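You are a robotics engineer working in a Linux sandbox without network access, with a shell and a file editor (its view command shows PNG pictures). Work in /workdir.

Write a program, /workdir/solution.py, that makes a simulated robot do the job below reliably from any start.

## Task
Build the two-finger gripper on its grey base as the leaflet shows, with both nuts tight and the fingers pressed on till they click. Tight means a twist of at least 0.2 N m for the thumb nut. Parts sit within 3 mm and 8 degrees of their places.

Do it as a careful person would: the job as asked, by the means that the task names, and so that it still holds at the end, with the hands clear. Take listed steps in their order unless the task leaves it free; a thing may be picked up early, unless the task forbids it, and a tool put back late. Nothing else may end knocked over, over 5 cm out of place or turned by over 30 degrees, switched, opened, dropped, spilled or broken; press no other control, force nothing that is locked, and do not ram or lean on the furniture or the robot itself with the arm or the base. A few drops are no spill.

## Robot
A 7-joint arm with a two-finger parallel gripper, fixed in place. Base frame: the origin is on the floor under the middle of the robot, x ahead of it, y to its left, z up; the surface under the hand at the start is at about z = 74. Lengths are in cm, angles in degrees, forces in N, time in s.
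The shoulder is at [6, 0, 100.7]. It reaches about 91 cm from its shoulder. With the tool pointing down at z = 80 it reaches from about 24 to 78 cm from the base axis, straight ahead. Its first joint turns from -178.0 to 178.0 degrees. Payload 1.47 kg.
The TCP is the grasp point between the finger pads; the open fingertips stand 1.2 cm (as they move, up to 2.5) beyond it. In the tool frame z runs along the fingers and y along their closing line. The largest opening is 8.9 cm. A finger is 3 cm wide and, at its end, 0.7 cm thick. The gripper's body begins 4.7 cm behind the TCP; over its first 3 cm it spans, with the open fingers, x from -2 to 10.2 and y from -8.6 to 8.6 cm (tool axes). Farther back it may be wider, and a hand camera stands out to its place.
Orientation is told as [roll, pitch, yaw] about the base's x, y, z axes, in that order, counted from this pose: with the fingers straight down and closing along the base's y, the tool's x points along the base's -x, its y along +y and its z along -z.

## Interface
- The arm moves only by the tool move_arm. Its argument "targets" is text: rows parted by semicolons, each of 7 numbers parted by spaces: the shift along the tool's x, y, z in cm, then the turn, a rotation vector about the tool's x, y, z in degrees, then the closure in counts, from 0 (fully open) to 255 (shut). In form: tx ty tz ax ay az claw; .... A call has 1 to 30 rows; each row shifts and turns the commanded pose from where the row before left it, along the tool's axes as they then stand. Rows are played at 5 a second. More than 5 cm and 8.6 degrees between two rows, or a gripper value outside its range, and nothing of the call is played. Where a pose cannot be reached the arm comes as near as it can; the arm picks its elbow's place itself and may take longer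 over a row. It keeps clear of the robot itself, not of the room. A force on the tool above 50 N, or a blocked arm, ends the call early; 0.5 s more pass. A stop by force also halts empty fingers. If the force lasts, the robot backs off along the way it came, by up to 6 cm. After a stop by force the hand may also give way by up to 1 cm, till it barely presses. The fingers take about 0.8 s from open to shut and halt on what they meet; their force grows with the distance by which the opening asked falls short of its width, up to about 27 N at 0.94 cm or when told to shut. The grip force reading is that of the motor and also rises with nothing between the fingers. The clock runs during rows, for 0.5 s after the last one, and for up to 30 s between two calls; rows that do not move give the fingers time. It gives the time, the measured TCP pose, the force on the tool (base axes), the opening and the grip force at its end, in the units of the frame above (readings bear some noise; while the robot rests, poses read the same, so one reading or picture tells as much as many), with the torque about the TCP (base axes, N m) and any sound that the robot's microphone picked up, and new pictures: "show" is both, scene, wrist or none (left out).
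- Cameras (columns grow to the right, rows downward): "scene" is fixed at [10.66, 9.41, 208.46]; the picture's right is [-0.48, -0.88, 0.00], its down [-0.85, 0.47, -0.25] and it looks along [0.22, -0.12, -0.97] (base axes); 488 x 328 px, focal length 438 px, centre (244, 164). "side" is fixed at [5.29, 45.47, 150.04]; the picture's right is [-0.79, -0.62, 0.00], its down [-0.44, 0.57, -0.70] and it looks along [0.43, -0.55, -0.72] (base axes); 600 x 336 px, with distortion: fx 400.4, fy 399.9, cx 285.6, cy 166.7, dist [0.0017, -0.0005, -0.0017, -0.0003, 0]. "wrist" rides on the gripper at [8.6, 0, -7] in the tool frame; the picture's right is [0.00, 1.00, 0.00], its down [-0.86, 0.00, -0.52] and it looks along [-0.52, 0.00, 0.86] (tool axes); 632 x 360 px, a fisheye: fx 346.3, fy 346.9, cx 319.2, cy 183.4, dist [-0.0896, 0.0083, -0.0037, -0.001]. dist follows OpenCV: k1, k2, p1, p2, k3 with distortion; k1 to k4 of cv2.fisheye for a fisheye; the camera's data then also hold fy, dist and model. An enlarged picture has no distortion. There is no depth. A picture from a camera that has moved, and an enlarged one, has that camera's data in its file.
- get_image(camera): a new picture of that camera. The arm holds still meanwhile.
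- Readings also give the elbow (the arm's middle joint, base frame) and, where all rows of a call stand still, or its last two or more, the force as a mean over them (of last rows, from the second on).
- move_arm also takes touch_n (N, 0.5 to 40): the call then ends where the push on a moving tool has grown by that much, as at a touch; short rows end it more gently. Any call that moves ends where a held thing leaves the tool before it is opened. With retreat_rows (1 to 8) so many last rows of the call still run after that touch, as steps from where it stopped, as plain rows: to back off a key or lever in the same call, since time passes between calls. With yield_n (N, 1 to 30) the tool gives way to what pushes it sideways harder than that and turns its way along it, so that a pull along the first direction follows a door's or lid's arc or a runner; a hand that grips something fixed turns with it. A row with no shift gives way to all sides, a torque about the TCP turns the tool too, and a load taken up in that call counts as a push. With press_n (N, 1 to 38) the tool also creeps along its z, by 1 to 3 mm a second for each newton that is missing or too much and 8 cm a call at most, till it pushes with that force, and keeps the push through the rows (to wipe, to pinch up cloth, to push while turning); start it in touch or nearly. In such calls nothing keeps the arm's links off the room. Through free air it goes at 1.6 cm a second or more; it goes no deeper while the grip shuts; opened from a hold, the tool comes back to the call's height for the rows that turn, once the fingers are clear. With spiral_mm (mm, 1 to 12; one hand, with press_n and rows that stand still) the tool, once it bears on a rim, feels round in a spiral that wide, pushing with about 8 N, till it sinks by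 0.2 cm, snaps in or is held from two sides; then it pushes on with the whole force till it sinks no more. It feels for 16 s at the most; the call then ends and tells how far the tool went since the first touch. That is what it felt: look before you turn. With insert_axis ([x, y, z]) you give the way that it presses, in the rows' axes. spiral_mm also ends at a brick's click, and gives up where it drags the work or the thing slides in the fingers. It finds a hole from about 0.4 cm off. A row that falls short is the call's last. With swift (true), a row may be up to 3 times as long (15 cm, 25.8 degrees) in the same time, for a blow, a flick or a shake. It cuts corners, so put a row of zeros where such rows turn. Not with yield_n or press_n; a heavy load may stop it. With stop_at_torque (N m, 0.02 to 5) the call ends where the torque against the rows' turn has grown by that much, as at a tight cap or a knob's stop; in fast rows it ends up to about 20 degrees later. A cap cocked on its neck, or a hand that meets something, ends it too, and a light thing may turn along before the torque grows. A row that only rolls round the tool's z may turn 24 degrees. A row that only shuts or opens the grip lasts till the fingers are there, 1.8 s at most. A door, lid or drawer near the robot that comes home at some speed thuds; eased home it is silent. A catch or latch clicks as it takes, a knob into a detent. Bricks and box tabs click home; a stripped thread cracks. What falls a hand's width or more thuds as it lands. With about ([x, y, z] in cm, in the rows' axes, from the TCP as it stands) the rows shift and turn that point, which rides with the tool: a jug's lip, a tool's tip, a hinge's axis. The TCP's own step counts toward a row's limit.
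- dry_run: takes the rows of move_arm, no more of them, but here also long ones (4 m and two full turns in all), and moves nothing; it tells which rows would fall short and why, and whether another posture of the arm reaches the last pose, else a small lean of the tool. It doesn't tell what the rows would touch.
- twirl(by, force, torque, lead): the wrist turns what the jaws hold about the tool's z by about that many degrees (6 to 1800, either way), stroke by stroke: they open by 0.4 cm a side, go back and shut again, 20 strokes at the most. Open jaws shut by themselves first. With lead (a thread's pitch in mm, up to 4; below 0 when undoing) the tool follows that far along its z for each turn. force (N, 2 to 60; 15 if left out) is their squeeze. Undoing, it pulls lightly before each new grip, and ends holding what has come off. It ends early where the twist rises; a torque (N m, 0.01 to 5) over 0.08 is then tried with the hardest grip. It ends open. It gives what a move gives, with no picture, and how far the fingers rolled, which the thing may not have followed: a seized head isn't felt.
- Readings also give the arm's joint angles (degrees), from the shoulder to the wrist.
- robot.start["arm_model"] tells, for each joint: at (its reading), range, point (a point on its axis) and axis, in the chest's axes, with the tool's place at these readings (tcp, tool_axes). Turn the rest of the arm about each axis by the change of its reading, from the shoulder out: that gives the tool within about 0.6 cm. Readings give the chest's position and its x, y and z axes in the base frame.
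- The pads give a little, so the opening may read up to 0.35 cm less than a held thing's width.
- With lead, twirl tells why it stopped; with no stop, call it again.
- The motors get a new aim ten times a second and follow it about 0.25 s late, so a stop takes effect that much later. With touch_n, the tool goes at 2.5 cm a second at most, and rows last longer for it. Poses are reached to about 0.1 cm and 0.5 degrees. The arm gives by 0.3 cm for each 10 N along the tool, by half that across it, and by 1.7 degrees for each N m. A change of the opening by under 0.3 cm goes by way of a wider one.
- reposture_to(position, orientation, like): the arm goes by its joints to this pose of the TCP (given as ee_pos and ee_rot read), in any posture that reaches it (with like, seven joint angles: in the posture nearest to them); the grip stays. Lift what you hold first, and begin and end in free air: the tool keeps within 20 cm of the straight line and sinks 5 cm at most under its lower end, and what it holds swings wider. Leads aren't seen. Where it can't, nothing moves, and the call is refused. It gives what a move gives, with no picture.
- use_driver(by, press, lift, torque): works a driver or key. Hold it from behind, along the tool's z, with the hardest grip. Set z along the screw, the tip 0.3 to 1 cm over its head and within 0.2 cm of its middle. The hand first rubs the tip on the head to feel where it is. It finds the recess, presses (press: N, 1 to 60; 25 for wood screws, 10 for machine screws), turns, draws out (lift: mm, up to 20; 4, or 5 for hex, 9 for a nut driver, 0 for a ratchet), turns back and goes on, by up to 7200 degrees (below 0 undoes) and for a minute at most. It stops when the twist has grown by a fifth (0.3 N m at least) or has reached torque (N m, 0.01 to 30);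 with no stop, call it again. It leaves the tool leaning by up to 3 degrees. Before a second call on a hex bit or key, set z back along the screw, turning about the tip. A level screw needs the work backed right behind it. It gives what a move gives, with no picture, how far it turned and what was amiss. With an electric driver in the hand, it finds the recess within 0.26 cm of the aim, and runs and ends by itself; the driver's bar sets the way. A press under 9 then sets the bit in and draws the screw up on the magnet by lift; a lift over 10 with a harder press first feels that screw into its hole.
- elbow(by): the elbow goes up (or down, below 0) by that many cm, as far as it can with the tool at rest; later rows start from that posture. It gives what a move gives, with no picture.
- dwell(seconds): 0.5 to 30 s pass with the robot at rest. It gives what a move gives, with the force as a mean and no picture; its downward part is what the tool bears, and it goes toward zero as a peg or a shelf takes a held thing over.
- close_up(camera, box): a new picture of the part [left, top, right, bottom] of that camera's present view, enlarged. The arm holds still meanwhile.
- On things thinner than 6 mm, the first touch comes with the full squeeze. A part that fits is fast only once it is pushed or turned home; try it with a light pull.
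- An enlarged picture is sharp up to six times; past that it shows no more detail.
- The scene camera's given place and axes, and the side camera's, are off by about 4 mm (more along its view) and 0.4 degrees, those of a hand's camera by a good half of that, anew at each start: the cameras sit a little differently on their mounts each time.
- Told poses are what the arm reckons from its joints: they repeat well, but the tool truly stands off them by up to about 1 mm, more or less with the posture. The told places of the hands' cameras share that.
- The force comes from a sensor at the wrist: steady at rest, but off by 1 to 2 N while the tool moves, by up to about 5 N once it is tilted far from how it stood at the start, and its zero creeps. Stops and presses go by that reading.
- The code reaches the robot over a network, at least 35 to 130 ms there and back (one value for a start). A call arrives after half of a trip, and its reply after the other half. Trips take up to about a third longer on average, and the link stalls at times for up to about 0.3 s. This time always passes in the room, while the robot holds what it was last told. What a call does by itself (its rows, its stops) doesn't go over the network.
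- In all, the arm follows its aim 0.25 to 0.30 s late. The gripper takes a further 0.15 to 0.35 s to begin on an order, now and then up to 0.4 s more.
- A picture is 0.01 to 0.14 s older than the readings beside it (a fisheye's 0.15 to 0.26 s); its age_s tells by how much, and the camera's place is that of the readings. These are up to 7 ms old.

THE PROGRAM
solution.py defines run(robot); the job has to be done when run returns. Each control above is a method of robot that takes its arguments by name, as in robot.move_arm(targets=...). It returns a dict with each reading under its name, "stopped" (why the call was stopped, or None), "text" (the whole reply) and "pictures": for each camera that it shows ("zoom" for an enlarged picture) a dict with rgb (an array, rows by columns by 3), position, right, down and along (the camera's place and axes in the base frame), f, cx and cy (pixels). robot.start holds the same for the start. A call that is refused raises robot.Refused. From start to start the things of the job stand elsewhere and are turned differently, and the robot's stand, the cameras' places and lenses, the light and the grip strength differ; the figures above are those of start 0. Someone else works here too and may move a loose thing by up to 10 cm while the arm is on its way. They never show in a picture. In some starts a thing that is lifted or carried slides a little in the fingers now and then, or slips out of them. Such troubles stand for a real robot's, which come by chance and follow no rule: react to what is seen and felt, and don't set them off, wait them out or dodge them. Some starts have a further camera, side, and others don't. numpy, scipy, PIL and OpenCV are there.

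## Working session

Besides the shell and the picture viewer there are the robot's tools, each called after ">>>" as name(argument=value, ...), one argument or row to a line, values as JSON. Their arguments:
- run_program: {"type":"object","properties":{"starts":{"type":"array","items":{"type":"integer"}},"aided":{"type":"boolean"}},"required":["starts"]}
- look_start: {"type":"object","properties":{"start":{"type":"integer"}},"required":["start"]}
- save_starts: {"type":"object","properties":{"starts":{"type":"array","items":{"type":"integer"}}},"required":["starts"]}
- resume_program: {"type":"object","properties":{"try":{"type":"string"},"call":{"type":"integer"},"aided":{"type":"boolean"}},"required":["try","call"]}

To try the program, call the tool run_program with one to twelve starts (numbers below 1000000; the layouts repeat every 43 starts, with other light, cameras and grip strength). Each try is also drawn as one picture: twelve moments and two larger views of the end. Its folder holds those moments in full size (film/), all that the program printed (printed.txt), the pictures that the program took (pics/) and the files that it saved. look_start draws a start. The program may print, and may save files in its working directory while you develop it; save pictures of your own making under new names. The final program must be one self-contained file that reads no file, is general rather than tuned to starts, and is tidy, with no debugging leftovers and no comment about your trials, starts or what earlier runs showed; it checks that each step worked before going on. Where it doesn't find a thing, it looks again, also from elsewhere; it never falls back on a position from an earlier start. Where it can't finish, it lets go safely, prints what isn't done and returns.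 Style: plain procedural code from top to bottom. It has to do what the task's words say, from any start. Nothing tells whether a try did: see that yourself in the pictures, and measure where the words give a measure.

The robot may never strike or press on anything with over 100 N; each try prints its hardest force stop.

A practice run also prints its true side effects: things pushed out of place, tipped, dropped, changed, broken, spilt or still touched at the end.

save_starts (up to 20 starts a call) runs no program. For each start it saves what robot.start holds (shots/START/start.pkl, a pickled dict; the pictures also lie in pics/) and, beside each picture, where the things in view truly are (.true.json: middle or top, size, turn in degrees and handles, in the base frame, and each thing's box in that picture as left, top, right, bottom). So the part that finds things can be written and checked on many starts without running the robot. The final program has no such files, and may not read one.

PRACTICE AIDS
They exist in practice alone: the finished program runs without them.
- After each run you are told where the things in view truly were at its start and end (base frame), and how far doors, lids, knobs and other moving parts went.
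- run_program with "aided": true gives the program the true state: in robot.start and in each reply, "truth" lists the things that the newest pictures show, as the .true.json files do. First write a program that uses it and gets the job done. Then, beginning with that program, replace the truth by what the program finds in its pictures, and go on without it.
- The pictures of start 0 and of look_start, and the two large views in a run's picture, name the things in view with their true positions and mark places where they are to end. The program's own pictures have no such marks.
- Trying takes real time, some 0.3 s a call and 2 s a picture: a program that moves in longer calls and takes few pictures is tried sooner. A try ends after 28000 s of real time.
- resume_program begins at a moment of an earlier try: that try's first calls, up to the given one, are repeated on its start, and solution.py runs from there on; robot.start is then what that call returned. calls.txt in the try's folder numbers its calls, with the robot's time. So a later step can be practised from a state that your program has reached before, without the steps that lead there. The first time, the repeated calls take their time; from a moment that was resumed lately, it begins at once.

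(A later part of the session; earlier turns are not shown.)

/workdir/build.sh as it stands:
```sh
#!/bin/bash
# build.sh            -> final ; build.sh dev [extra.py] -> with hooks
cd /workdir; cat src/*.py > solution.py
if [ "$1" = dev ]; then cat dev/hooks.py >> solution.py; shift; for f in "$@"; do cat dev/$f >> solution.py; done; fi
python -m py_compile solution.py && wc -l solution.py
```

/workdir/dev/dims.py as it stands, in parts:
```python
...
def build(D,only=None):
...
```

>>> run_program(
  starts=[26,27,28,29,30,31,32],
  aided=false,
)

```text
start 26: the program ran to its end; ended at 1028 s after 504 calls; force stops 0; side effects: none; picture: runs/033_start26/film.png
truly, at the start (base frame, cm): gear motor middle [14.9, 53.3, 76.8], turned 71.0 degrees; gear case middle [29.4, 58.0, 74.9], turned 72.0 degrees; brass pinion middle [46.9, 19.7, 75.1], turned -85.0 degrees; slotted cover middle [64.0, 31.5, 75.4], turned -60.0 degrees; spacer tube middle [39.3, 32.4, 75.8], turned 71.0 degrees; guide roller middle [24.3, 71.8, 74.6], turned -62.0 degrees; toothed slide middle [46.9, 57.2, 75.6], turned 88.0 degrees; finger sleeve middle [27.4, 40.2, 75.2], turned -41.0 degrees; spacer tube middle [4.5, 53.5, 75.8], turned -161.0 degrees; guide roller middle [34.3, 26.5, 74.6], turned -14.0 degrees; toothed slide middle [53.4, 39.1, 75.6], turned -25.0 degrees; finger sleeve middle [21.8, 32.2, 75.2], turned -40.0 degrees; thumb nut middle [21.6, 62.3, 75.2], turned -135.0 degrees; gripper finger middle [50.1, 25.5, 77.1], turned -52.0 degrees; thumb nut middle [12.4, 65.9, 75.2], turned 3.0 degrees; gripper finger middle [45.6, 37.2, 77.1], turned -50.0 degrees
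truly, at the end (base frame, cm): gear motor middle [39.5, 43.8, 77.8], turned 135.0 degrees; gear case middle [39.6, 43.8, 79.5], turned 135.0 degrees; brass pinion middle [39.6, 43.8, 80.3], turned -43.0 degrees; slotted cover middle [39.6, 43.8, 80.6], turned 135.0 degrees; spacer tube middle [43.6, 39.8, 76.8], turned 11.0 degrees; guide roller middle [43.5, 39.9, 79.8], turned 171.0 degrees; toothed slide middle [39.3, 41.7, 80.8], turned 135.0 degrees; finger sleeve middle [40.9, 42.5, 86.4], turned 135.0 degrees; spacer tube middle [35.6, 47.8, 76.8], turned -115.0 degrees; guide roller middle [35.6, 47.8, 79.7], turned 76.0 degrees; toothed slide middle [39.8, 45.9, 80.7], turned -46.0 degrees; finger sleeve middle [38.3, 45.1, 86.4], turned 136.0 degrees; thumb nut middle [35.6, 47.8, 82.0], turned -165.0 degrees; gripper finger middle [38.9, 45.8, 84.1], turned -44.0 degrees; thumb nut middle [43.6, 39.9, 82.0], turned -165.0 degrees; gripper finger middle [40.2, 41.9, 84.1], turned 134.0 degrees
The gripper is built.

start 27: the program ran to its end; ended at 1189 s after 584 calls; force stops 0; side effects: none; picture: runs/033_start27/film.png
truly, at the start (base frame, cm): gear motor middle [19.9, 30.2, 76.8], turned -137.0 degrees; gear case middle [28.9, 58.1, 74.9], turned 175.0 degrees; brass pinion middle [32.0, 43.4, 75.1], turned 146.0 degrees; slotted cover middle [59.9, 23.9, 75.4], turned -47.0 degrees; spacer tube middle [25.8, 43.2, 75.8], turned 114.0 degrees; guide roller middle [11.2, 38.9, 74.6], turned -139.0 degrees; toothed slide middle [54.3, 15.1, 75.6], turned -7.0 degrees; finger sleeve middle [30.9, 24.9, 75.2], turned -42.0 degrees; spacer tube middle [29.6, 38.2, 75.8], turned -85.0 degrees; guide roller middle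 [17.0, 38.9, 74.6], turned -54.0 degrees; toothed slide middle [38.3, 23.1, 75.6], turned 90.0 degrees; finger sleeve middle [26.1, 32.1, 75.2], turned -16.0 degrees; thumb nut middle [33.4, 30.3, 75.2], turned 138.0 degrees; gripper finger middle [56.5, 35.9, 77.1], turned -52.0 degrees; thumb nut middle [17.6, 47.3, 75.2], turned -143.0 degrees; gripper finger middle [30.8, 19.3, 77.1], turned 151.0 degrees
truly, at the end (base frame, cm): gear motor middle [43.2, 33.2, 77.8], turned 135.0 degrees; gear case middle [43.1, 33.2, 79.5], turned 135.0 degrees; brass pinion middle [43.2, 33.2, 80.3], turned 50.0 degrees; slotted cover middle [43.1, 33.2, 80.6], turned -45.0 degrees; spacer tube middle [39.1, 37.2, 76.8], turned -171.0 degrees; guide roller middle [47.1, 29.3, 79.8], turned -4.0 degrees; toothed slide middle [42.9, 31.0, 80.8], turned 136.0 degrees; finger sleeve middle [41.9, 34.5, 86.4], turned -44.0 degrees; spacer tube middle [47.1, 29.3, 76.8], turned 171.0 degrees; guide roller middle [39.2, 37.2, 79.7], turned 7.0 degrees; toothed slide middle [43.4, 35.4, 80.7], turned -45.0 degrees; finger sleeve middle [44.5, 31.8, 86.4], turned 135.0 degrees; thumb nut middle [39.2, 37.2, 82.0], turned 102.0 degrees; gripper finger middle [43.9, 31.2, 84.1], turned 134.0 degrees; thumb nut middle [47.1, 29.3, 82.0], turned 106.0 degrees; gripper finger middle [42.5, 35.2, 84.1], turned -44.0 degrees
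Trying again: the roller doesn't sit right.
Trying again: the slide has slipped out of the fingers.
Trying again: the slide has slipped out of the fingers.
The gripper is built.

start 28: the program ran to its end; ended at 1032 s after 502 calls; force stops 0; side effects: none; picture: runs/033_start28/film.png
truly, at the start (base frame, cm): gear motor middle [24.2, 62.2, 76.8], turned -16.0 degrees; gear case middle [40.6, 62.6, 74.9], turned 33.0 degrees; brass pinion middle [62.3, 52.1, 75.1], turned 121.0 degrees; slotted cover middle [69.7, 25.5, 75.4], turned -79.0 degrees; spacer tube middle [26.2, 46.1, 75.8], turned 92.0 degrees; guide roller middle [39.8, 34.0, 74.6], turned 25.0 degrees; toothed slide middle [50.9, 20.8, 75.6], turned -20.0 degrees; finger sleeve middle [48.4, 28.4, 75.2], turned -40.0 degrees; spacer tube middle [15.7, 49.9, 75.8], turned 97.0 degrees; guide roller middle [31.9, 65.0, 74.6], turned -157.0 degrees; toothed slide middle [76.1, 15.4, 75.6], turned 45.0 degrees; finger sleeve middle [36.7, 52.0, 75.2], turned -62.0 degrees; thumb nut middle [57.5, 57.2, 75.2], turned -99.0 degrees; gripper finger middle [67.2, 46.0, 77.1], turned 100.0 degrees; thumb nut middle [19.4, 58.5, 75.2], turned 116.0 degrees; gripper finger middle [47.2, 36.1, 77.1], turned -174.0 degrees
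truly, at the end (base frame, cm): gear motor middle [53.8, 43.8, 77.8], turned -45.0 degrees; gear case middle [53.8, 43.9, 79.5], turned -45.0 degrees; brass pinion middle [53.8, 43.8, 80.3], turned 137.0 degrees; slotted cover middle [53.8, 43.9, 80.6], turned 135.0 degrees; spacer tube middle [49.8, 47.8, 76.8], turned 167.0 degrees; guide roller middle [57.7, 39.9, 79.7], turned -95.0 degrees; toothed slide middle [54.1, 45.9, 80.8], turned -46.0 degrees; finger sleeve middle [52.5, 45.1, 86.4], turned -45.0 degrees; spacer tube middle [57.7, 39.9, 76.8], turned -23.0 degrees; guide roller middle [49.8, 47.8, 79.8], turned -96.0 degrees; toothed slide middle [53.6, 41.7, 80.7], turned 136.0 degrees; finger sleeve middle [55.1, 42.5, 86.4], turned 135.0 degrees; thumb nut middle [49.8, 47.8, 82.0], turned -39.0 degrees; gripper finger middle [54.5, 41.9, 84.1], turned 136.0 degrees; thumb nut middle [57.7, 39.9, 82.0], turned -121.0 degrees; gripper finger middle [53.2, 45.8, 84.1], turned -45.0 degrees
The gripper is built.

start 29: the program ran to its end; ended at 947 s after 474 calls; force stops 0; side effects: none; picture: runs/033_start29/film.png
truly, at the start (base frame, cm): gear motor middle [48.0, 17.8, 76.8], turned 177.0 degrees; gear case middle [25.6, 57.6, 74.9], turned 8.0 degrees; brass pinion middle [35.5, 29.2, 75.1], turned 116.0 degrees; slotted cover middle [53.4, 34.5, 75.4], turned -80.0 degrees; spacer tube middle [8.9, 37.5, 75.8], turned -141.0 degrees; guide roller middle [11.5, 45.6, 74.6], turned 155.0 degrees; toothed slide middle [53.4, 6.0, 75.6], turned -152.0 degrees; finger sleeve middle [31.1, 31.3, 75.2], turned -63.0 degrees; spacer tube middle [17.4, 48.0, 75.8], turned -51.0 degrees; guide roller middle [30.9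, 25.5, 74.6], turned 50.0 degrees; toothed slide middle [15.1, 34.6, 75.6], turned 18.0 degrees; finger sleeve middle [19.0, 43.7, 75.2], turned -28.0 degrees; thumb nut middle [4.4, 47.6, 75.2], turned 107.0 degrees; gripper finger middle [46.7, 7.8, 77.1], turned 90.0 degrees; thumb nut middle [29.9, 44.8, 75.2], turned -85.0 degrees; gripper finger middle [39.9, 21.0, 77.1], turned 19.0 degrees
truly, at the end (base frame, cm): gear motor middle [39.6, 36.8, 77.8], turned -45.0 degrees; gear case middle [39.6, 36.8, 79.5], turned 135.0 degrees; brass pinion middle [39.6, 36.8, 80.3], turned 45.0 degrees; slotted cover middle [39.6, 36.7, 80.6], turned -45.0 degrees; spacer tube middle [35.6, 40.7, 76.8], turned -112.0 degrees; guide roller middle [35.6, 40.7, 79.7], turned -160.0 degrees; toothed slide middle [39.9, 38.9, 80.7], turned -45.0 degrees; finger sleeve middle [40.8, 35.4, 86.4], turned 135.0 degrees; spacer tube middle [43.6, 32.8, 76.8], turned 159.0 degrees; guide roller middle [43.5, 32.8, 79.8], turned -56.0 degrees; toothed slide middle [39.3, 34.6, 80.8], turned 135.0 degrees; finger sleeve middle [38.4, 38.1, 86.4], turned -44.0 degrees; thumb nut middle [43.6, 32.8, 82.0], turned 28.0 degrees; gripper finger middle [39.0, 38.7, 84.1], turned -43.0 degrees; thumb nut middle [35.6, 40.7, 82.0], turned -164.0 degrees; gripper finger middle [40.2, 34.8, 84.1], turned 135.0 degrees
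The gripper is built.

start 30: the program ran to its end; ended at 1062 s after 505 calls; force stops 0; side effects: none; picture: runs/033_start30/film.png
truly, at the start (base frame, cm): gear motor middle [50.9, 7.2, 76.8], turned -99.0 degrees; gear case middle [65.8, 22.9, 74.9], turned -5.0 degrees; brass pinion middle [30.4, -14.8, 75.1], turned -68.0 degrees; slotted cover middle [59.3, -27.8, 75.4], turned -108.0 degrees; spacer tube middle [41.2, -8.7, 75.8], turned 93.0 degrees; guide roller middle [60.0, -5.1, 74.6], turned -107.0 degrees; toothed slide middle [58.5, -11.8, 75.6], turned 73.0 degrees; finger sleeve middle [40.9, 1.0, 75.2], turned -98.0 degrees; spacer tube middle [43.6, 8.6, 75.8], turned 111.0 degrees; guide roller middle [37.2, -5.0, 74.6], turned 133.0 degrees; toothed slide middle [36.6, -19.0, 75.6], turned -118.0 degrees; finger sleeve middle [34.5, -9.7, 75.2], turned -64.0 degrees; thumb nut middle [35.8, 9.1, 75.2], turned -23.0 degrees; gripper finger middle [29.2, 3.0, 77.1], turned -29.0 degrees; thumb nut middle [34.6, 19.0, 75.2], turned 162.0 degrees; gripper finger middle [40.8, -33.4, 77.1], turned 73.0 degrees
truly, at the end (base frame, cm): gear motor middle [49.1, -11.9, 77.8], turned -180.0 degrees; gear case middle [49.0, -12.0, 79.5], turned -90.0 degrees; brass pinion middle [49.1, -12.0, 80.3], turned -179.0 degrees; slotted cover middle [49.0, -12.0, 80.6], turned -90.0 degrees; spacer tube middle [49.0, -6.3, 76.8], turned -161.0 degrees; guide roller middle [49.0, -6.4, 79.8], turned -94.0 degrees; toothed slide middle [50.8, -10.7, 80.8], turned -90.0 degrees; finger sleeve middle [49.0, -13.9, 86.4], turned 90.0 degrees; spacer tube middle [49.0, -17.6, 76.8], turned 5.0 degrees; guide roller middle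 [49.0, -17.6, 79.7], turned -4.0 degrees; toothed slide middle [47.3, -13.3, 80.7], turned 91.0 degrees; finger sleeve middle [49.1, -10.2, 86.4], turned -90.0 degrees; thumb nut middle [49.0, -17.6, 82.0], turned -175.0 degrees; gripper finger middle [50.0, -10.2, 84.1], turned -90.0 degrees; thumb nut middle [49.0, -6.4, 82.0], turned -134.0 degrees; gripper finger middle [48.1, -13.9, 84.1], turned 90.0 degrees
Trying again: the pinion is no longer where it was.
The gripper is built.

start 31: the program ran to its end; ended at 980 s after 484 calls; force stops 0; side effects: none; picture: runs/033_start31/film.png
truly, at the start (base frame, cm): gear motor middle [52.6, 27.1, 76.8], turned -26.0 degrees; gear case middle [30.4, 55.4, 74.9], turned 172.0 degrees; brass pinion middle [57.3, 49.7, 75.1], turned 62.0 degrees; slotted cover middle [72.8, 20.9, 75.4], turned -34.0 degrees; spacer tube middle [49.0, 51.7, 75.8], turned 15.0 degrees; guide roller middle [39.3, 35.4, 74.6], turned -155.0 degrees; toothed slide middle [66.3, 41.3, 75.6], turned -57.0 degrees; finger sleeve middle [44.0, 23.6, 75.2], turned -72.0 degrees; spacer tube middle [38.9, 40.7, 75.8], turned 14.0 degrees; guide roller middle [14.3, 44.6, 74.6], turned -92.0 degrees; toothed slide middle [68.6, 6.0, 75.6], turned -45.0 degrees; finger sleeve middle [42.3, 29.2, 75.2], turned -73.0 degrees; thumb nut middle [55.3, 21.4, 75.2], turned -15.0 degrees; gripper finger middle [56.3, 6.9, 77.1], turned 93.0 degrees; thumb nut middle [42.0, 45.6, 75.2], turned 64.0 degrees; gripper finger middle [63.1, 14.6, 77.1], turned 24.0 degrees
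truly, at the end (base frame, cm): gear motor middle [53.7, 36.8, 77.8], turned 46.0 degrees; gear case middle [53.7, 36.8, 79.5], turned 135.0 degrees; brass pinion middle [53.7, 36.8, 80.3], turned 50.0 degrees; slotted cover middle [53.7, 36.8, 80.6], turned -45.0 degrees; spacer tube middle [57.7, 32.8, 76.8], turned -74.0 degrees; guide roller middle [49.8, 40.7, 79.7], turned -96.0 degrees; toothed slide middle [53.5, 34.6, 80.8], turned 136.0 degrees; finger sleeve middle [52.4, 38.2, 86.4], turned -44.0 degrees; spacer tube middle [49.8, 40.7, 76.8], turned 71.0 degrees; guide roller middle [57.7, 32.8, 79.8], turned 147.0 degrees; toothed slide middle [54.0, 39.0, 80.7], turned -45.0 degrees; finger sleeve middle [55.1, 35.5, 86.4], turned -44.0 degrees; thumb nut middle [57.7, 32.8, 82.0], turned -81.0 degrees; gripper finger middle [54.4, 34.8, 84.1], turned 136.0 degrees; thumb nut middle [49.8, 40.7, 82.0], turned 129.0 degrees; gripper finger middle [53.1, 38.9, 84.1], turned -43.0 degrees
The gripper is built.

start 32: the program ran to its end; ended at 930 s after 464 calls; force stops 0; side effects: none; picture: runs/033_start32/film.png
truly, at the start (base frame, cm): gear motor middle [42.4, 25.0, 76.8], turned -169.0 degrees; gear case middle [59.9, 0.1, 74.9], turned 64.0 degrees; brass pinion middle [48.9, 16.8, 75.1], turned 114.0 degrees; slotted cover middle [58.9, -16.7, 75.4], turned -105.0 degrees; spacer tube middle [57.3, 10.8, 75.8], turned 159.0 degrees; guide roller middle [41.1, -6.3, 74.6], turned -15.0 degrees; toothed slide middle [33.9, -4.9, 75.6], turned -171.0 degrees; finger sleeve middle [35.7, 7.7, 75.2], turned -66.0 degrees; spacer tube middle [52.6, 38.9, 75.8], turned -94.0 degrees; guide roller middle [32.2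, 12.4, 74.6], turned 35.0 degrees; toothed slide middle [43.5, -24.8, 75.6], turned -39.0 degrees; finger sleeve middle [38.6, 12.6, 75.2], turned -98.0 degrees; thumb nut middle [36.0, 20.2, 75.2], turned -13.0 degrees; gripper finger middle [37.3, 31.6, 77.1], turned 168.0 degrees; thumb nut middle [37.9, 3.6, 75.2], turned -96.0 degrees; gripper finger middle [54.4, -27.5, 77.1], turned 93.0 degrees
truly, at the end (base frame, cm): gear motor middle [49.0, 3.0, 77.8], turned -91.0 degrees; gear case middle [49.0, 3.0, 79.5], turned 90.0 degrees; brass pinion middle [49.0, 3.0, 80.3], turned 90.0 degrees; slotted cover middle [49.0, 3.0, 80.6], turned -90.0 degrees; spacer tube middle [49.0, -2.6, 76.8], turned 39.0 degrees; guide roller middle [49.0, -2.6, 79.8], turned -90.0 degrees; toothed slide middle [50.7, 4.2, 80.8], turned -91.0 degrees; finger sleeve middle [49.0, 1.2, 86.4], turned -90.0 degrees; spacer tube middle [49.0, 8.6, 76.8], turned -64.0 degrees; guide roller middle [49.0, 8.6, 79.7], turned 96.0 degrees; toothed slide middle [47.3, 1.7, 80.8], turned 90.0 degrees; finger sleeve middle [49.0, 4.8, 86.4], turned -90.0 degrees; thumb nut middle [49.0, 8.6, 82.0], turned -23.0 degrees; gripper finger middle [48.0, 1.2, 84.1], turned 91.0 degrees; thumb nut middle [49.0, -2.6, 82.0], turned 65.0 degrees; gripper finger middle [49.9, 4.8, 84.1], turned -91.0 degrees
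The gripper is built.
```

>>> run_program(
  starts=[33,34,35,36,37],
  aided=false,
)

```text
start 33: the program ran to its end; ended at 1125 s after 569 calls; force stops 0; side effects: none; picture: runs/034_start33/film.png
truly, at the start (base frame, cm): gear motor middle [57.8, 21.3, 76.8], turned -127.0 degrees; gear case middle [45.3, 51.6, 74.9], turned -53.0 degrees; brass pinion middle [50.5, 19.6, 75.1], turned 101.0 degrees; slotted cover middle [71.3, 35.8, 75.4], turned -15.0 degrees; spacer tube middle [54.0, 29.1, 75.8], turned 32.0 degrees; guide roller middle [49.2, 11.1, 74.6], turned -99.0 degrees; toothed slide middle [43.3, 26.6, 75.6], turned -138.0 degrees; finger sleeve middle [39.6, 31.0, 75.2], turned -31.0 degrees; spacer tube middle [30.2, 53.9, 75.8], turned -28.0 degrees; guide roller middle [62.3, 41.8, 74.6], turned 143.0 degrees; toothed slide middle [67.6, 15.3, 75.6], turned -52.0 degrees; finger sleeve middle [36.3, 33.5, 75.2], turned -29.0 degrees; thumb nut middle [42.4, 37.0, 75.2], turned 9.0 degrees; gripper finger middle [32.4, 42.4, 77.1], turned -54.0 degrees; thumb nut middle [38.0, 47.4, 75.2], turned 4.0 degrees; gripper finger middle [61.6, 49.0, 77.1], turned -35.0 degrees
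truly, at the end (base frame, cm): gear motor middle [53.8, 36.8, 77.8], turned 136.0 degrees; gear case middle [53.8, 36.8, 79.5], turned 135.0 degrees; brass pinion middle [53.8, 36.7, 80.3], turned -44.0 degrees; slotted cover middle [53.7, 36.8, 80.6], turned -45.0 degrees; spacer tube middle [49.8, 40.8, 76.8], turned 146.0 degrees; guide roller middle [57.7, 32.8, 79.8], turned -100.0 degrees; toothed slide middle [53.5, 34.6, 80.8], turned 135.0 degrees; finger sleeve middle [55.1, 35.4, 86.4], turned -45.0 degrees; spacer tube middle [57.7, 32.8, 76.8], turned -133.0 degrees; guide roller middle [49.8, 40.7, 79.7], turned -144.0 degrees; toothed slide middle [54.1, 38.8, 80.7], turned -46.0 degrees; finger sleeve middle [52.5, 38.0, 86.4], turned -45.0 degrees; thumb nut middle [49.8, 40.7, 82.0], turned -123.0 degrees; gripper finger middle [54.4, 34.7, 84.1], turned 135.0 degrees; thumb nut middle [57.7, 32.8, 82.0], turned -106.0 degrees; gripper finger middle [53.2, 38.7, 84.1], turned -44.0 degrees
Trying again: the roller is no longer where it was.
Trying again: the nut has slipped out of the fingers.
The gripper is built.

start 34: the program ran to its end; ended at 988 s after 485 calls; force stops 0; side effects: none; picture: runs/034_start34/film.png
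truly, at the start (base frame, cm): gear motor middle [26.2, 38.6, 76.8], turned -93.0 degrees; gear case middle [34.3, 61.7, 74.9], turned -36.0 degrees; brass pinion middle [39.7, 30.6, 75.1], turned -144.0 degrees; slotted cover middle [66.0, 29.8, 75.4], turned -37.0 degrees; spacer tube middle [27.0, 46.1, 75.8], turned -12.0 degrees; guide roller middle [44.9, 50.5, 74.6], turned 77.0 degrees; toothed slide middle [55.5, 45.6, 75.6], turned 128.0 degrees; finger sleeve middle [35.7, 46.7, 75.2], turned -37.0 degrees; spacer tube middle [10.4, 48.6, 75.8], turned 175.0 degrees; guide roller middle [25.4, 50.6, 74.6], turned -65.0 degrees; toothed slide middle [74.3, 19.2, 75.6], turned 133.0 degrees; finger sleeve middle [36.5, 24.7, 75.2], turned -47.0 degrees; thumb nut middle [19.8, 43.0, 75.2], turned 62.0 degrees; gripper finger middle [52.5, 24.7, 77.1], turned -139.0 degrees; thumb nut middle [24.3, 31.8, 75.2], turned 131.0 degrees; gripper finger middle [60.2, 16.7, 77.1], turned 75.0 degrees
truly, at the end (base frame, cm): gear motor middle [46.7, 36.8, 77.8], turned 135.0 degrees; gear case middle [46.7, 36.8, 79.5], turned 135.0 degrees; brass pinion middle [46.7, 36.8, 80.3], turned 140.0 degrees; slotted cover middle [46.7, 36.8, 80.6], turned -45.0 degrees; spacer tube middle [50.7, 32.8, 76.8], turned -146.0 degrees; guide roller middle [42.7, 40.7, 79.7], turned 167.0 degrees; toothed slide middle [46.5, 34.5, 80.8], turned 135.0 degrees; finger sleeve middle [48.1, 35.3, 86.4], turned 135.0 degrees; spacer tube middle [42.7, 40.8, 76.8], turned -80.0 degrees; guide roller middle [50.6, 32.8, 79.8], turned 173.0 degrees; toothed slide middle [47.0, 38.9, 80.7], turned -45.0 degrees; finger sleeve middle [45.4, 38.1, 86.4], turned -45.0 degrees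; thumb nut middle [50.6, 32.8, 82.0], turned -49.0 degrees; gripper finger middle [47.4, 34.7, 84.1], turned 136.0 degrees; thumb nut middle [42.7, 40.7, 82.0], turned 99.0 degrees; gripper finger middle [46.1, 38.8, 84.1], turned -44.0 degrees
The gripper is built.

start 35: the program ran to its end; ended at 1379 s after 689 calls; force stops 0; side effects: none; picture: runs/034_start35/film.png
truly, at the start (base frame, cm): gear motor middle [35.0, 54.7, 76.8], turned 170.0 degrees; gear case middle [48.3, 73.2, 74.9], turned -16.0 degrees; brass pinion middle [46.9, 34.3, 75.1], turned 4.0 degrees; slotted cover middle [67.9, 35.6, 75.4], turned -9.0 degrees; spacer tube middle [34.5, 73.7, 75.8], turned -17.0 degrees; guide roller middle [60.3, 52.8, 74.6], turned 58.0 degrees; toothed slide middle [52.4, 18.9, 75.6], turned -127.0 degrees; finger sleeve middle [43.4, 38.5, 75.2], turned -46.0 degrees; spacer tube middle [30.7, 49.0, 75.8], turned -171.0 degrees; guide roller middle [22.1, 50.7, 74.6], turned 25.0 degrees; toothed slide middle [44.6, 27.0, 75.6], turned -59.0 degrees; finger sleeve middle [37.4, 47.3, 75.2], turned -45.0 degrees; thumb nut middle [28.4, 43.7, 75.2], turned -27.0 degrees; gripper finger middle [32.5, 61.3, 77.1], turned -29.0 degrees; thumb nut middle [49.5, 58.7, 75.2], turned -4.0 degrees; gripper finger middle [39.5, 33.9, 77.1], turned -156.0 degrees
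truly, at the end (base frame, cm): gear motor middle [50.2, 47.4, 77.8], turned -135.0 degrees; gear case middle [50.2, 47.4, 79.5], turned 135.0 degrees; brass pinion middle [50.2, 47.4, 80.3], turned 136.0 degrees; slotted cover middle [50.2, 47.4, 80.6], turned 135.0 degrees; spacer tube middle [54.2, 43.4, 76.8], turned -137.0 degrees; guide roller middle [54.2, 43.4, 79.8], turned -30.0 degrees; toothed slide middle [50.5, 49.5, 80.7], turned -45.0 degrees; finger sleeve middle [48.9, 48.7, 86.4], turned -45.0 degrees; spacer tube middle [46.2, 51.3, 76.8], turned -97.0 degrees; guide roller middle [46.2, 51.3, 79.7], turned 169.0 degrees; toothed slide middle [49.9, 45.3, 80.8], turned 134.0 degrees; finger sleeve middle [51.4, 46.1, 86.4], turned 135.0 degrees; thumb nut middle [46.2, 51.3, 82.0], turned -48.0 degrees; gripper finger middle [49.6, 49.4, 84.1], turned -44.0 degrees; thumb nut middle [54.2, 43.4, 82.0], turned -90.0 degrees; gripper finger middle [50.8, 45.5, 84.1], turned 136.0 degrees
Trying again: the roller doesn't sit right.
Trying again: the nut has slipped out of the fingers.
Trying again: the nut has slipped out of the fingers.
Trying again: the nut has slipped out of the fingers.
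The gripper is built.

start 36: the program ran to its end; ended at 944 s after 463 calls; force stops 0; side effects: none; picture: runs/034_start36/film.png
truly, at the start (base frame, cm): gear motor middle [28.9, 67.5, 76.8], turned -140.0 degrees; gear case middle [26.3, 54.4, 74.9], turned -8.0 degrees; brass pinion middle [48.8, 52.8, 75.1], turned -135.0 degrees; slotted cover middle [54.5, 24.3, 75.4], turned -65.0 degrees; spacer tube middle [33.3, 35.0, 75.8], turned 85.0 degrees; guide roller middle [9.9, 62.9, 74.6], turned 13.0 degrees; toothed slide middle [39.5, 28.3, 75.6], turned -120.0 degrees; finger sleeve middle [25.2, 36.8, 75.2], turned -58.0 degrees; spacer tube middle [23.0, 32.0, 75.8], turned 152.0 degrees; guide roller middle [29.5, 40.5, 74.6], turned 169.0 degrees; toothed slide middle [51.7, 7.7, 75.6], turned 70.0 degrees; finger sleeve middle [21.6, 44.8, 75.2], turned -53.0 degrees; thumb nut middle [17.1, 39.4, 75.2], turned 40.0 degrees; gripper finger middle [57.1, 37.5, 77.1], turned -133.0 degrees; thumb nut middle [15.7, 65.2, 75.2], turned -120.0 degrees; gripper finger middle [37.6, 16.5, 77.1], turned 39.0 degrees
truly, at the end (base frame, cm): gear motor middle [39.6, 43.9, 77.8], turned -45.0 degrees; gear case middle [39.6, 43.8, 79.5], turned -45.0 degrees; brass pinion middle [39.6, 43.9, 80.3], turned -138.0 degrees; slotted cover middle [39.6, 43.8, 80.6], turned -45.0 degrees; spacer tube middle [35.6, 47.8, 76.8], turned 146.0 degrees; guide roller middle [35.7, 47.8, 79.8], turned 11.0 degrees; toothed slide middle [39.9, 46.0, 80.8], turned -45.0 degrees; finger sleeve middle [40.8, 42.6, 86.4], turned 135.0 degrees; spacer tube middle [43.6, 39.9, 76.8], turned 18.0 degrees; guide roller middle [43.6,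 39.9, 79.7], turned -75.0 degrees; toothed slide middle [39.2, 41.8, 80.7], turned 134.0 degrees; finger sleeve middle [38.4, 45.1, 86.4], turned -44.0 degrees; thumb nut middle [35.6, 47.8, 82.0], turned 75.0 degrees; gripper finger middle [39.0, 45.8, 84.1], turned -44.0 degrees; thumb nut middle [43.6, 39.9, 82.0], turned 63.0 degrees; gripper finger middle [40.2, 42.0, 84.1], turned 134.0 degrees
The gripper is built.

start 37: the program ran to its end; ended at 1004 s after 490 calls; force stops 0; side effects: none; picture: runs/034_start37/film.png
truly, at the start (base frame, cm): gear motor middle [31.9, 54.3, 76.8], turned 29.0 degrees; gear case middle [33.3, 75.0, 74.9], turned -144.0 degrees; brass pinion middle [48.0, 55.5, 75.1], turned -149.0 degrees; slotted cover middle [60.5, 33.3, 75.4], turned -9.0 degrees; spacer tube middle [9.2, 50.7, 75.8], turned -28.0 degrees; guide roller middle [49.6, 49.9, 74.6], turned 84.0 degrees; toothed slide middle [42.0, 27.4, 75.6], turned 158.0 degrees; finger sleeve middle [33.8, 38.6, 75.2], turned -21.0 degrees; spacer tube middle [29.1, 42.2, 75.8], turned -36.0 degrees; guide roller middle [38.0, 32.6, 74.6], turned 13.0 degrees; toothed slide middle [30.0, 27.4, 75.6], turned -92.0 degrees; finger sleeve middle [22.3, 36.2, 75.2], turned -17.0 degrees; thumb nut middle [17.9, 67.5, 75.2], turned 125.0 degrees; gripper finger middle [35.8, 61.2, 77.1], turned 128.0 degrees; thumb nut middle [21.7, 48.5, 75.2], turned 115.0 degrees; gripper finger middle [39.9, 20.9, 77.1], turned -169.0 degrees
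truly, at the end (base frame, cm): gear motor middle [39.6, 43.9, 77.8], turned 45.0 degrees; gear case middle [39.6, 43.9, 79.5], turned -45.0 degrees; brass pinion middle [39.6, 43.9, 80.3], turned -132.0 degrees; slotted cover middle [39.6, 43.8, 80.6], turned 135.0 degrees; spacer tube middle [35.7, 47.8, 76.8], turned 17.0 degrees; guide roller middle [35.6, 47.8, 79.8], turned 144.0 degrees; toothed slide middle [39.4, 41.7, 80.7], turned 135.0 degrees; finger sleeve middle [40.9, 42.5, 86.4], turned 135.0 degrees; spacer tube middle [43.6, 39.9, 76.8], turned 144.0 degrees; guide roller middle [43.6, 39.9, 79.7], turned 57.0 degrees; toothed slide middle [39.9, 46.0, 80.8], turned -45.0 degrees; finger sleeve middle [38.3, 45.2, 86.4], turned 135.0 degrees; thumb nut middle [43.6, 39.9, 82.0], turned -48.0 degrees; gripper finger middle [39.0, 45.9, 84.1], turned -44.0 degrees; thumb nut middle [35.6, 47.8, 82.0], turned 152.0 degrees; gripper finger middle [40.3, 41.9, 84.1], turned 136.0 degrees
The gripper is built.
```

```bash
cd /workdir
python - <<'EOF'
import glob
from PIL import Image
ims=[]
for r in ['032_start21','032_start23','033_start27','033_start30']:
    fs=sorted(glob.glob(f'/workdir/runs/{r}/pics/*.png')+glob.glob(f'/workdir/runs/{r}/pics/*.jpg'))
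    print(r,len(fs),fs[-1])
    ims.append(Image.open(fs[-1]).convert('RGB').resize((520,520)))
W=Image.new('RGB',(1040,1040))
for i,m in enumerate(ims): W.paste(m,(520*(i%2),520*(i//2)))
W.save('/tmp/final_views.png')
EOF
```

```text
032_start21 123 /workdir/runs/032_start21/pics/620_zoom.png
032_start23 182 /workdir/runs/032_start23/pics/857_zoom.png
033_start27 129 /workdir/runs/033_start27/pics/633_zoom.png
033_start30 110 /workdir/runs/033_start30/pics/557_zoom.png
```

View /tmp/final_views.png

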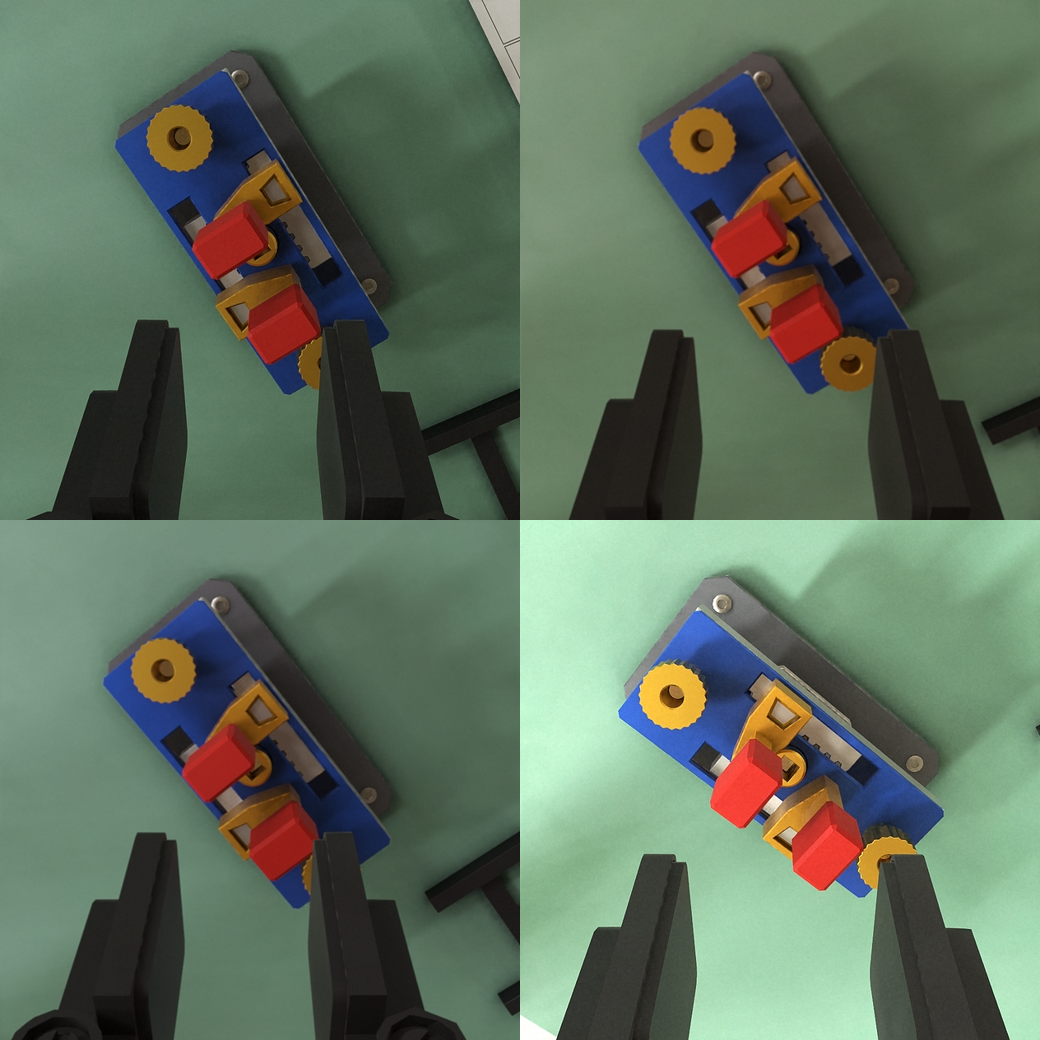

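>>> run_program(
  starts=[38,39,40,41,42],
  aided=false,
)

```text
start 38: the program ran to its end; ended at 1256 s after 589 calls; force stops 0; side effects: none; picture: runs/035_start38/film.png
truly, at the start (base frame, cm): gear motor middle [61.3, 28.7, 76.8], turned -176.0 degrees; gear case middle [41.9, 52.9, 74.9], turned 122.0 degrees; brass pinion middle [50.0, 39.1, 75.1], turned 25.0 degrees; slotted cover middle [67.6, 12.6, 75.4], turned -45.0 degrees; spacer tube middle [34.9, 34.2, 75.8], turned 128.0 degrees; guide roller middle [54.2, 33.2, 74.6], turned 7.0 degrees; toothed slide middle [69.0, 24.8, 75.6], turned -2.0 degrees; finger sleeve middle [34.7, 16.1, 75.2], turned -44.0 degrees; spacer tube middle [20.9, 38.5, 75.8], turned 132.0 degrees; guide roller middle [27.5, 50.4, 74.6], turned -134.0 degrees; toothed slide middle [56.5, 6.6, 75.6], turned -90.0 degrees; finger sleeve middle [40.7, 34.0, 75.2], turned -71.0 degrees; thumb nut middle [30.7, 39.0, 75.2], turned 107.0 degrees; gripper finger middle [27.6, 32.8, 77.1], turned 5.0 degrees; thumb nut middle [44.0, 13.5, 75.2], turned -120.0 degrees; gripper finger middle [77.8, 15.7, 77.1], turned -162.0 degrees
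truly, at the end (base frame, cm): gear motor middle [50.2, 26.2, 77.8], turned 134.0 degrees; gear case middle [50.2, 26.2, 79.5], turned -45.0 degrees; brass pinion middle [50.2, 26.2, 80.3], turned -46.0 degrees; slotted cover middle [50.2, 26.2, 80.6], turned -45.0 degrees; spacer tube middle [46.2, 30.2, 76.8], turned 114.0 degrees; guide roller middle [46.3, 30.1, 79.8], turned 97.0 degrees; toothed slide middle [50.5, 28.3, 80.8], turned -46.0 degrees; finger sleeve middle [49.0, 27.5, 86.4], turned -45.0 degrees; spacer tube middle [54.2, 22.2, 76.8], turned 12.0 degrees; guide roller middle [54.2, 22.2, 79.7], turned 122.0 degrees; toothed slide middle [49.9, 24.1, 80.7], turned 134.0 degrees; finger sleeve middle [51.4, 24.9, 86.4], turned 135.0 degrees; thumb nut middle [54.2, 22.2, 82.0], turned -134.0 degrees; gripper finger middle [49.6, 28.1, 84.1], turned -45.0 degrees; thumb nut middle [46.2, 30.1, 82.0], turned -6.0 degrees; gripper finger middle [50.8, 24.3, 84.1], turned 136.0 degrees
Trying again: the roller has slipped out of the fingers.
Trying again: the sleeve has slipped out of the fingers.
The gripper is built.

start 39: the program ran to its end; ended at 1079 s after 523 calls; force stops 0; side effects: none; picture: runs/035_start39/film.png
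truly, at the start (base frame, cm): gear motor middle [64.4, -17.2, 76.8], turned -84.0 degrees; gear case middle [54.6, 13.3, 74.9], turned -20.0 degrees; brass pinion middle [30.5, -38.6, 75.1], turned 136.0 degrees; slotted cover middle [56.5, -36.1, 75.4], turned -107.0 degrees; spacer tube middle [56.7, -10.2, 75.8], turned 42.0 degrees; guide roller middle [36.7, 23.3, 74.6], turned -162.0 degrees; toothed slide middle [34.4, -24.7, 75.6], turned -103.0 degrees; finger sleeve middle [41.5, -7.9, 75.2], turned -102.0 degrees; spacer tube middle [36.6, -11.5, 75.8], turned 80.0 degrees; guide roller middle [34.8, 15.2, 74.6], turned 54.0 degrees; toothed slide middle [29.8, -15.7, 75.6], turned -153.0 degrees; finger sleeve middle [44.7, 1.6, 75.2], turned -52.0 degrees; thumb nut middle [39.5, 12.3, 75.2], turned 5.0 degrees; gripper finger middle [65.8, -11.3, 77.1], turned -67.0 degrees; thumb nut middle [50.8, 1.0, 75.2], turned 44.0 degrees; gripper finger middle [32.0, 3.6, 77.1], turned 77.0 degrees
truly, at the end (base frame, cm): gear motor middle [49.0, -12.0, 77.8], turned -90.0 degrees; gear case middle [49.0, -12.0, 79.5], turned -90.0 degrees; brass pinion middle [49.0, -12.0, 80.3], turned 91.0 degrees; slotted cover middle [49.0, -12.0, 80.6], turned -90.0 degrees; spacer tube middle [49.0, -6.4, 76.8], turned 157.0 degrees; guide roller middle [49.0, -6.4, 79.8], turned -163.0 degrees; toothed slide middle [50.7, -10.7, 80.8], turned -91.0 degrees; finger sleeve middle [49.0, -10.2, 86.4], turned -90.0 degrees; spacer tube middle [49.0, -17.6, 76.8], turned -25.0 degrees; guide roller middle [49.0, -17.6, 79.7], turned -20.0 degrees; toothed slide middle [47.3, -13.3, 80.7], turned 90.0 degrees; finger sleeve middle [49.0, -13.8, 86.4], turned 90.0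 degrees; thumb nut middle [49.0, -17.6, 82.0], turned -153.0 degrees; gripper finger middle [49.9, -10.2, 84.1], turned -90.0 degrees; thumb nut middle [49.0, -6.4, 82.0], turned 52.0 degrees; gripper finger middle [48.1, -13.8, 84.1], turned 91.0 degrees
Trying again: the spacer has slipped out of the fingers.
The gripper is built.

start 40: the program ran to its end; ended at 1037 s after 484 calls; force stops 0; side effects: none; picture: runs/035_start40/film.png
truly, at the start (base frame, cm): gear motor middle [61.7, 29.9, 76.8], turned 121.0 degrees; gear case middle [55.2, 18.0, 74.9], turned 123.0 degrees; brass pinion middle [55.9, -5.8, 75.1], turned 142.0 degrees; slotted cover middle [56.7, -18.2, 75.4], turned -77.0 degrees; spacer tube middle [58.8, 3.3, 75.8], turned -122.0 degrees; guide roller middle [40.7, -1.2, 74.6], turned -5.0 degrees; toothed slide middle [27.1, 6.7, 75.6], turned 108.0 degrees; finger sleeve middle [40.7, 11.8, 75.2], turned -81.0 degrees; spacer tube middle [39.5, 28.0, 75.8], turned 169.0 degrees; guide roller middle [35.0, -8.3, 74.6], turned -106.0 degrees; toothed slide middle [30.6, -4.2, 75.6], turned -175.0 degrees; finger sleeve middle [36.1, 20.4, 75.2], turned -89.0 degrees; thumb nut middle [40.4, 22.4, 75.2], turned 84.0 degrees; gripper finger middle [47.7, -11.0, 77.1], turned -93.0 degrees; thumb nut middle [45.3, 30.9, 75.2], turned 86.0 degrees; gripper finger middle [33.1, 37.0, 77.1], turned -148.0 degrees
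truly, at the end (base frame, cm): gear motor middle [49.0, 3.1, 77.8], turned -180.0 degrees; gear case middle [49.0, 3.0, 79.5], turned -90.0 degrees; brass pinion middle [49.0, 3.1, 80.3], turned -86.0 degrees; slotted cover middle [49.0, 3.0, 80.6], turned 90.0 degrees; spacer tube middle [49.0, -2.6, 76.8], turned -167.0 degrees; guide roller middle [49.0, -2.6, 79.7], turned 55.0 degrees; toothed slide middle [47.3, 1.7, 80.7], turned 89.0 degrees; finger sleeve middle [49.0, 1.1, 86.4], turned 90.0 degrees; spacer tube middle [49.0, 8.7, 76.8], turned -178.0 degrees; guide roller middle [49.0, 8.6, 79.8], turned 49.0 degrees; toothed slide middle [50.8, 4.5, 80.8], turned -90.0 degrees; finger sleeve middle [49.1, 5.0, 86.4], turned -90.0 degrees; thumb nut middle [49.0, 8.6, 82.0], turned -114.0 degrees; gripper finger middle [48.1, 1.2, 84.1], turned 89.0 degrees; thumb nut middle [49.0, -2.6, 82.0], turned -109.0 degrees; gripper finger middle [50.0, 5.0, 84.1], turned -89.0 degrees
The gripper is built.

start 41: the program ran to its end; ended at 1035 s after 530 calls; force stops 0; side effects: none; picture: runs/035_start41/film.png
truly, at the start (base frame, cm): gear motor middle [63.1, 4.5, 76.8], turned 7.0 degrees; gear case middle [45.9, 22.7, 74.9], turned 86.0 degrees; brass pinion middle [56.9, 11.3, 75.1], turned -166.0 degrees; slotted cover middle [59.9, -21.6, 75.4], turned -77.0 degrees; spacer tube middle [33.1, 30.9, 75.8], turned 137.0 degrees; guide roller middle [57.8, 25.6, 74.6], turned -35.0 degrees; toothed slide middle [59.8, -2.4, 75.6], turned 18.0 degrees; finger sleeve middle [33.9, -3.5, 75.2], turned -107.0 degrees; spacer tube middle [63.4, 32.5, 75.8], turned -48.0 degrees; guide roller middle [36.7, 11.4, 74.6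], turned 16.0 degrees; toothed slide middle [50.0, -16.0, 75.6], turned -161.0 degrees; finger sleeve middle [34.9, 4.0, 75.2], turned -58.0 degrees; thumb nut middle [62.5, 24.9, 75.2], turned -106.0 degrees; gripper finger middle [32.7, -19.6, 77.1], turned 165.0 degrees; thumb nut middle [30.1, 6.5, 75.2], turned 174.0 degrees; gripper finger middle [41.6, -15.7, 77.1], turned 56.0 degrees
truly, at the end (base frame, cm): gear motor middle [49.0, 3.0, 77.8], turned -179.0 degrees; gear case middle [49.0, 3.0, 79.5], turned 90.0 degrees; brass pinion middle [49.0, 3.0, 80.3], turned -88.0 degrees; slotted cover middle [49.0, 3.0, 80.6], turned 90.0 degrees; spacer tube middle [49.0, 8.6, 76.8], turned -178.0 degrees; guide roller middle [49.0, -2.6, 79.8], turned -123.0 degrees; toothed slide middle [47.3, 1.7, 80.8], turned 90.0 degrees; finger sleeve middle [48.9, 1.3, 86.4], turned 90.0 degrees; spacer tube middle [49.0, -2.6, 76.8], turned -153.0 degrees; guide roller middle [49.0, 8.6, 79.7], turned 76.0 degrees; toothed slide middle [50.7, 4.3, 80.7], turned -91.0 degrees; finger sleeve middle [49.0, 4.8, 86.4], turned 91.0 degrees; thumb nut middle [49.0, 8.6, 82.0], turned 97.0 degrees; gripper finger middle [48.0, 1.2, 84.1], turned 91.0 degrees; thumb nut middle [49.0, -2.6, 82.0], turned 33.0 degrees; gripper finger middle [49.9, 4.8, 84.1], turned -88.0 degrees
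Trying again: the nut is no longer where it was.
Trying again: the finger has slipped out of the fingers.
The gripper is built.

start 42: the program ran to its end; ended at 1117 s after 566 calls; force stops 0; side effects: none; picture: runs/035_start42/film.png
truly, at the start (base frame, cm): gear motor middle [66.6, 40.3, 76.8], turned 75.0 degrees; gear case middle [50.0, 65.8, 74.9], turned 58.0 degrees; brass pinion middle [66.9, -2.9, 75.1], turned 166.0 degrees; slotted cover middle [69.5, 15.3, 75.4], turned -45.0 degrees; spacer tube middle [50.7, 27.4, 75.8], turned -175.0 degrees; guide roller middle [49.7, 49.0, 74.6], turned 86.0 degrees; toothed slide middle [72.2, 26.1, 75.6], turned -166.0 degrees; finger sleeve middle [49.0, 22.9, 75.2], turned -80.0 degrees; spacer tube middle [37.9, 49.7, 75.8], turned 36.0 degrees; guide roller middle [18.4, 40.9, 74.6], turned 165.0 degrees; toothed slide middle [46.5, 17.4, 75.6], turned 101.0 degrees; finger sleeve middle [39.7, 40.9, 75.2], turned -70.0 degrees; thumb nut middle [54.5, 44.3, 75.2], turned -106.0 degrees; gripper finger middle [45.1, 37.9, 77.1], turned -4.0 degrees; thumb nut middle [40.6, 46.8, 75.2], turned -60.0 degrees; gripper finger middle [32.6, 32.6, 77.1], turned -120.0 degrees
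truly, at the end (base frame, cm): gear motor middle [57.3, 33.2, 77.8], turned -44.0 degrees; gear case middle [57.3, 33.3, 79.5], turned -45.0 degrees; brass pinion middle [57.3, 33.2, 80.3], turned 141.0 degrees; slotted cover middle [57.3, 33.3, 80.6], turned -45.0 degrees; spacer tube middle [53.3, 37.2, 76.8], turned -125.0 degrees; guide roller middle [53.3, 37.2, 79.8], turned 177.0 degrees; toothed slide middle [57.5, 35.5, 80.8], turned -46.0 degrees; finger sleeve middle [56.0, 34.6, 86.4], turned 135.0 degrees; spacer tube middle [61.3, 29.3, 76.8], turned -147.0 degrees; guide roller middle [61.3, 29.3, 79.7], turned 46.0 degrees; toothed slide middle [57.0, 31.1, 80.7], turned 135.0 degrees; finger sleeve middle [58.6, 32.0, 86.4], turned 136.0 degrees; thumb nut middle [53.3, 37.2, 82.0], turned -87.0 degrees; gripper finger middle [57.9, 31.3, 84.1], turned 138.0 degrees; thumb nut middle [61.2, 29.3, 82.0], turned 80.0 degrees; gripper finger middle [56.6, 35.3, 84.1], turned -42.0 degrees
Trying again: the spacer has slipped out of the fingers.
The gripper is built.
```

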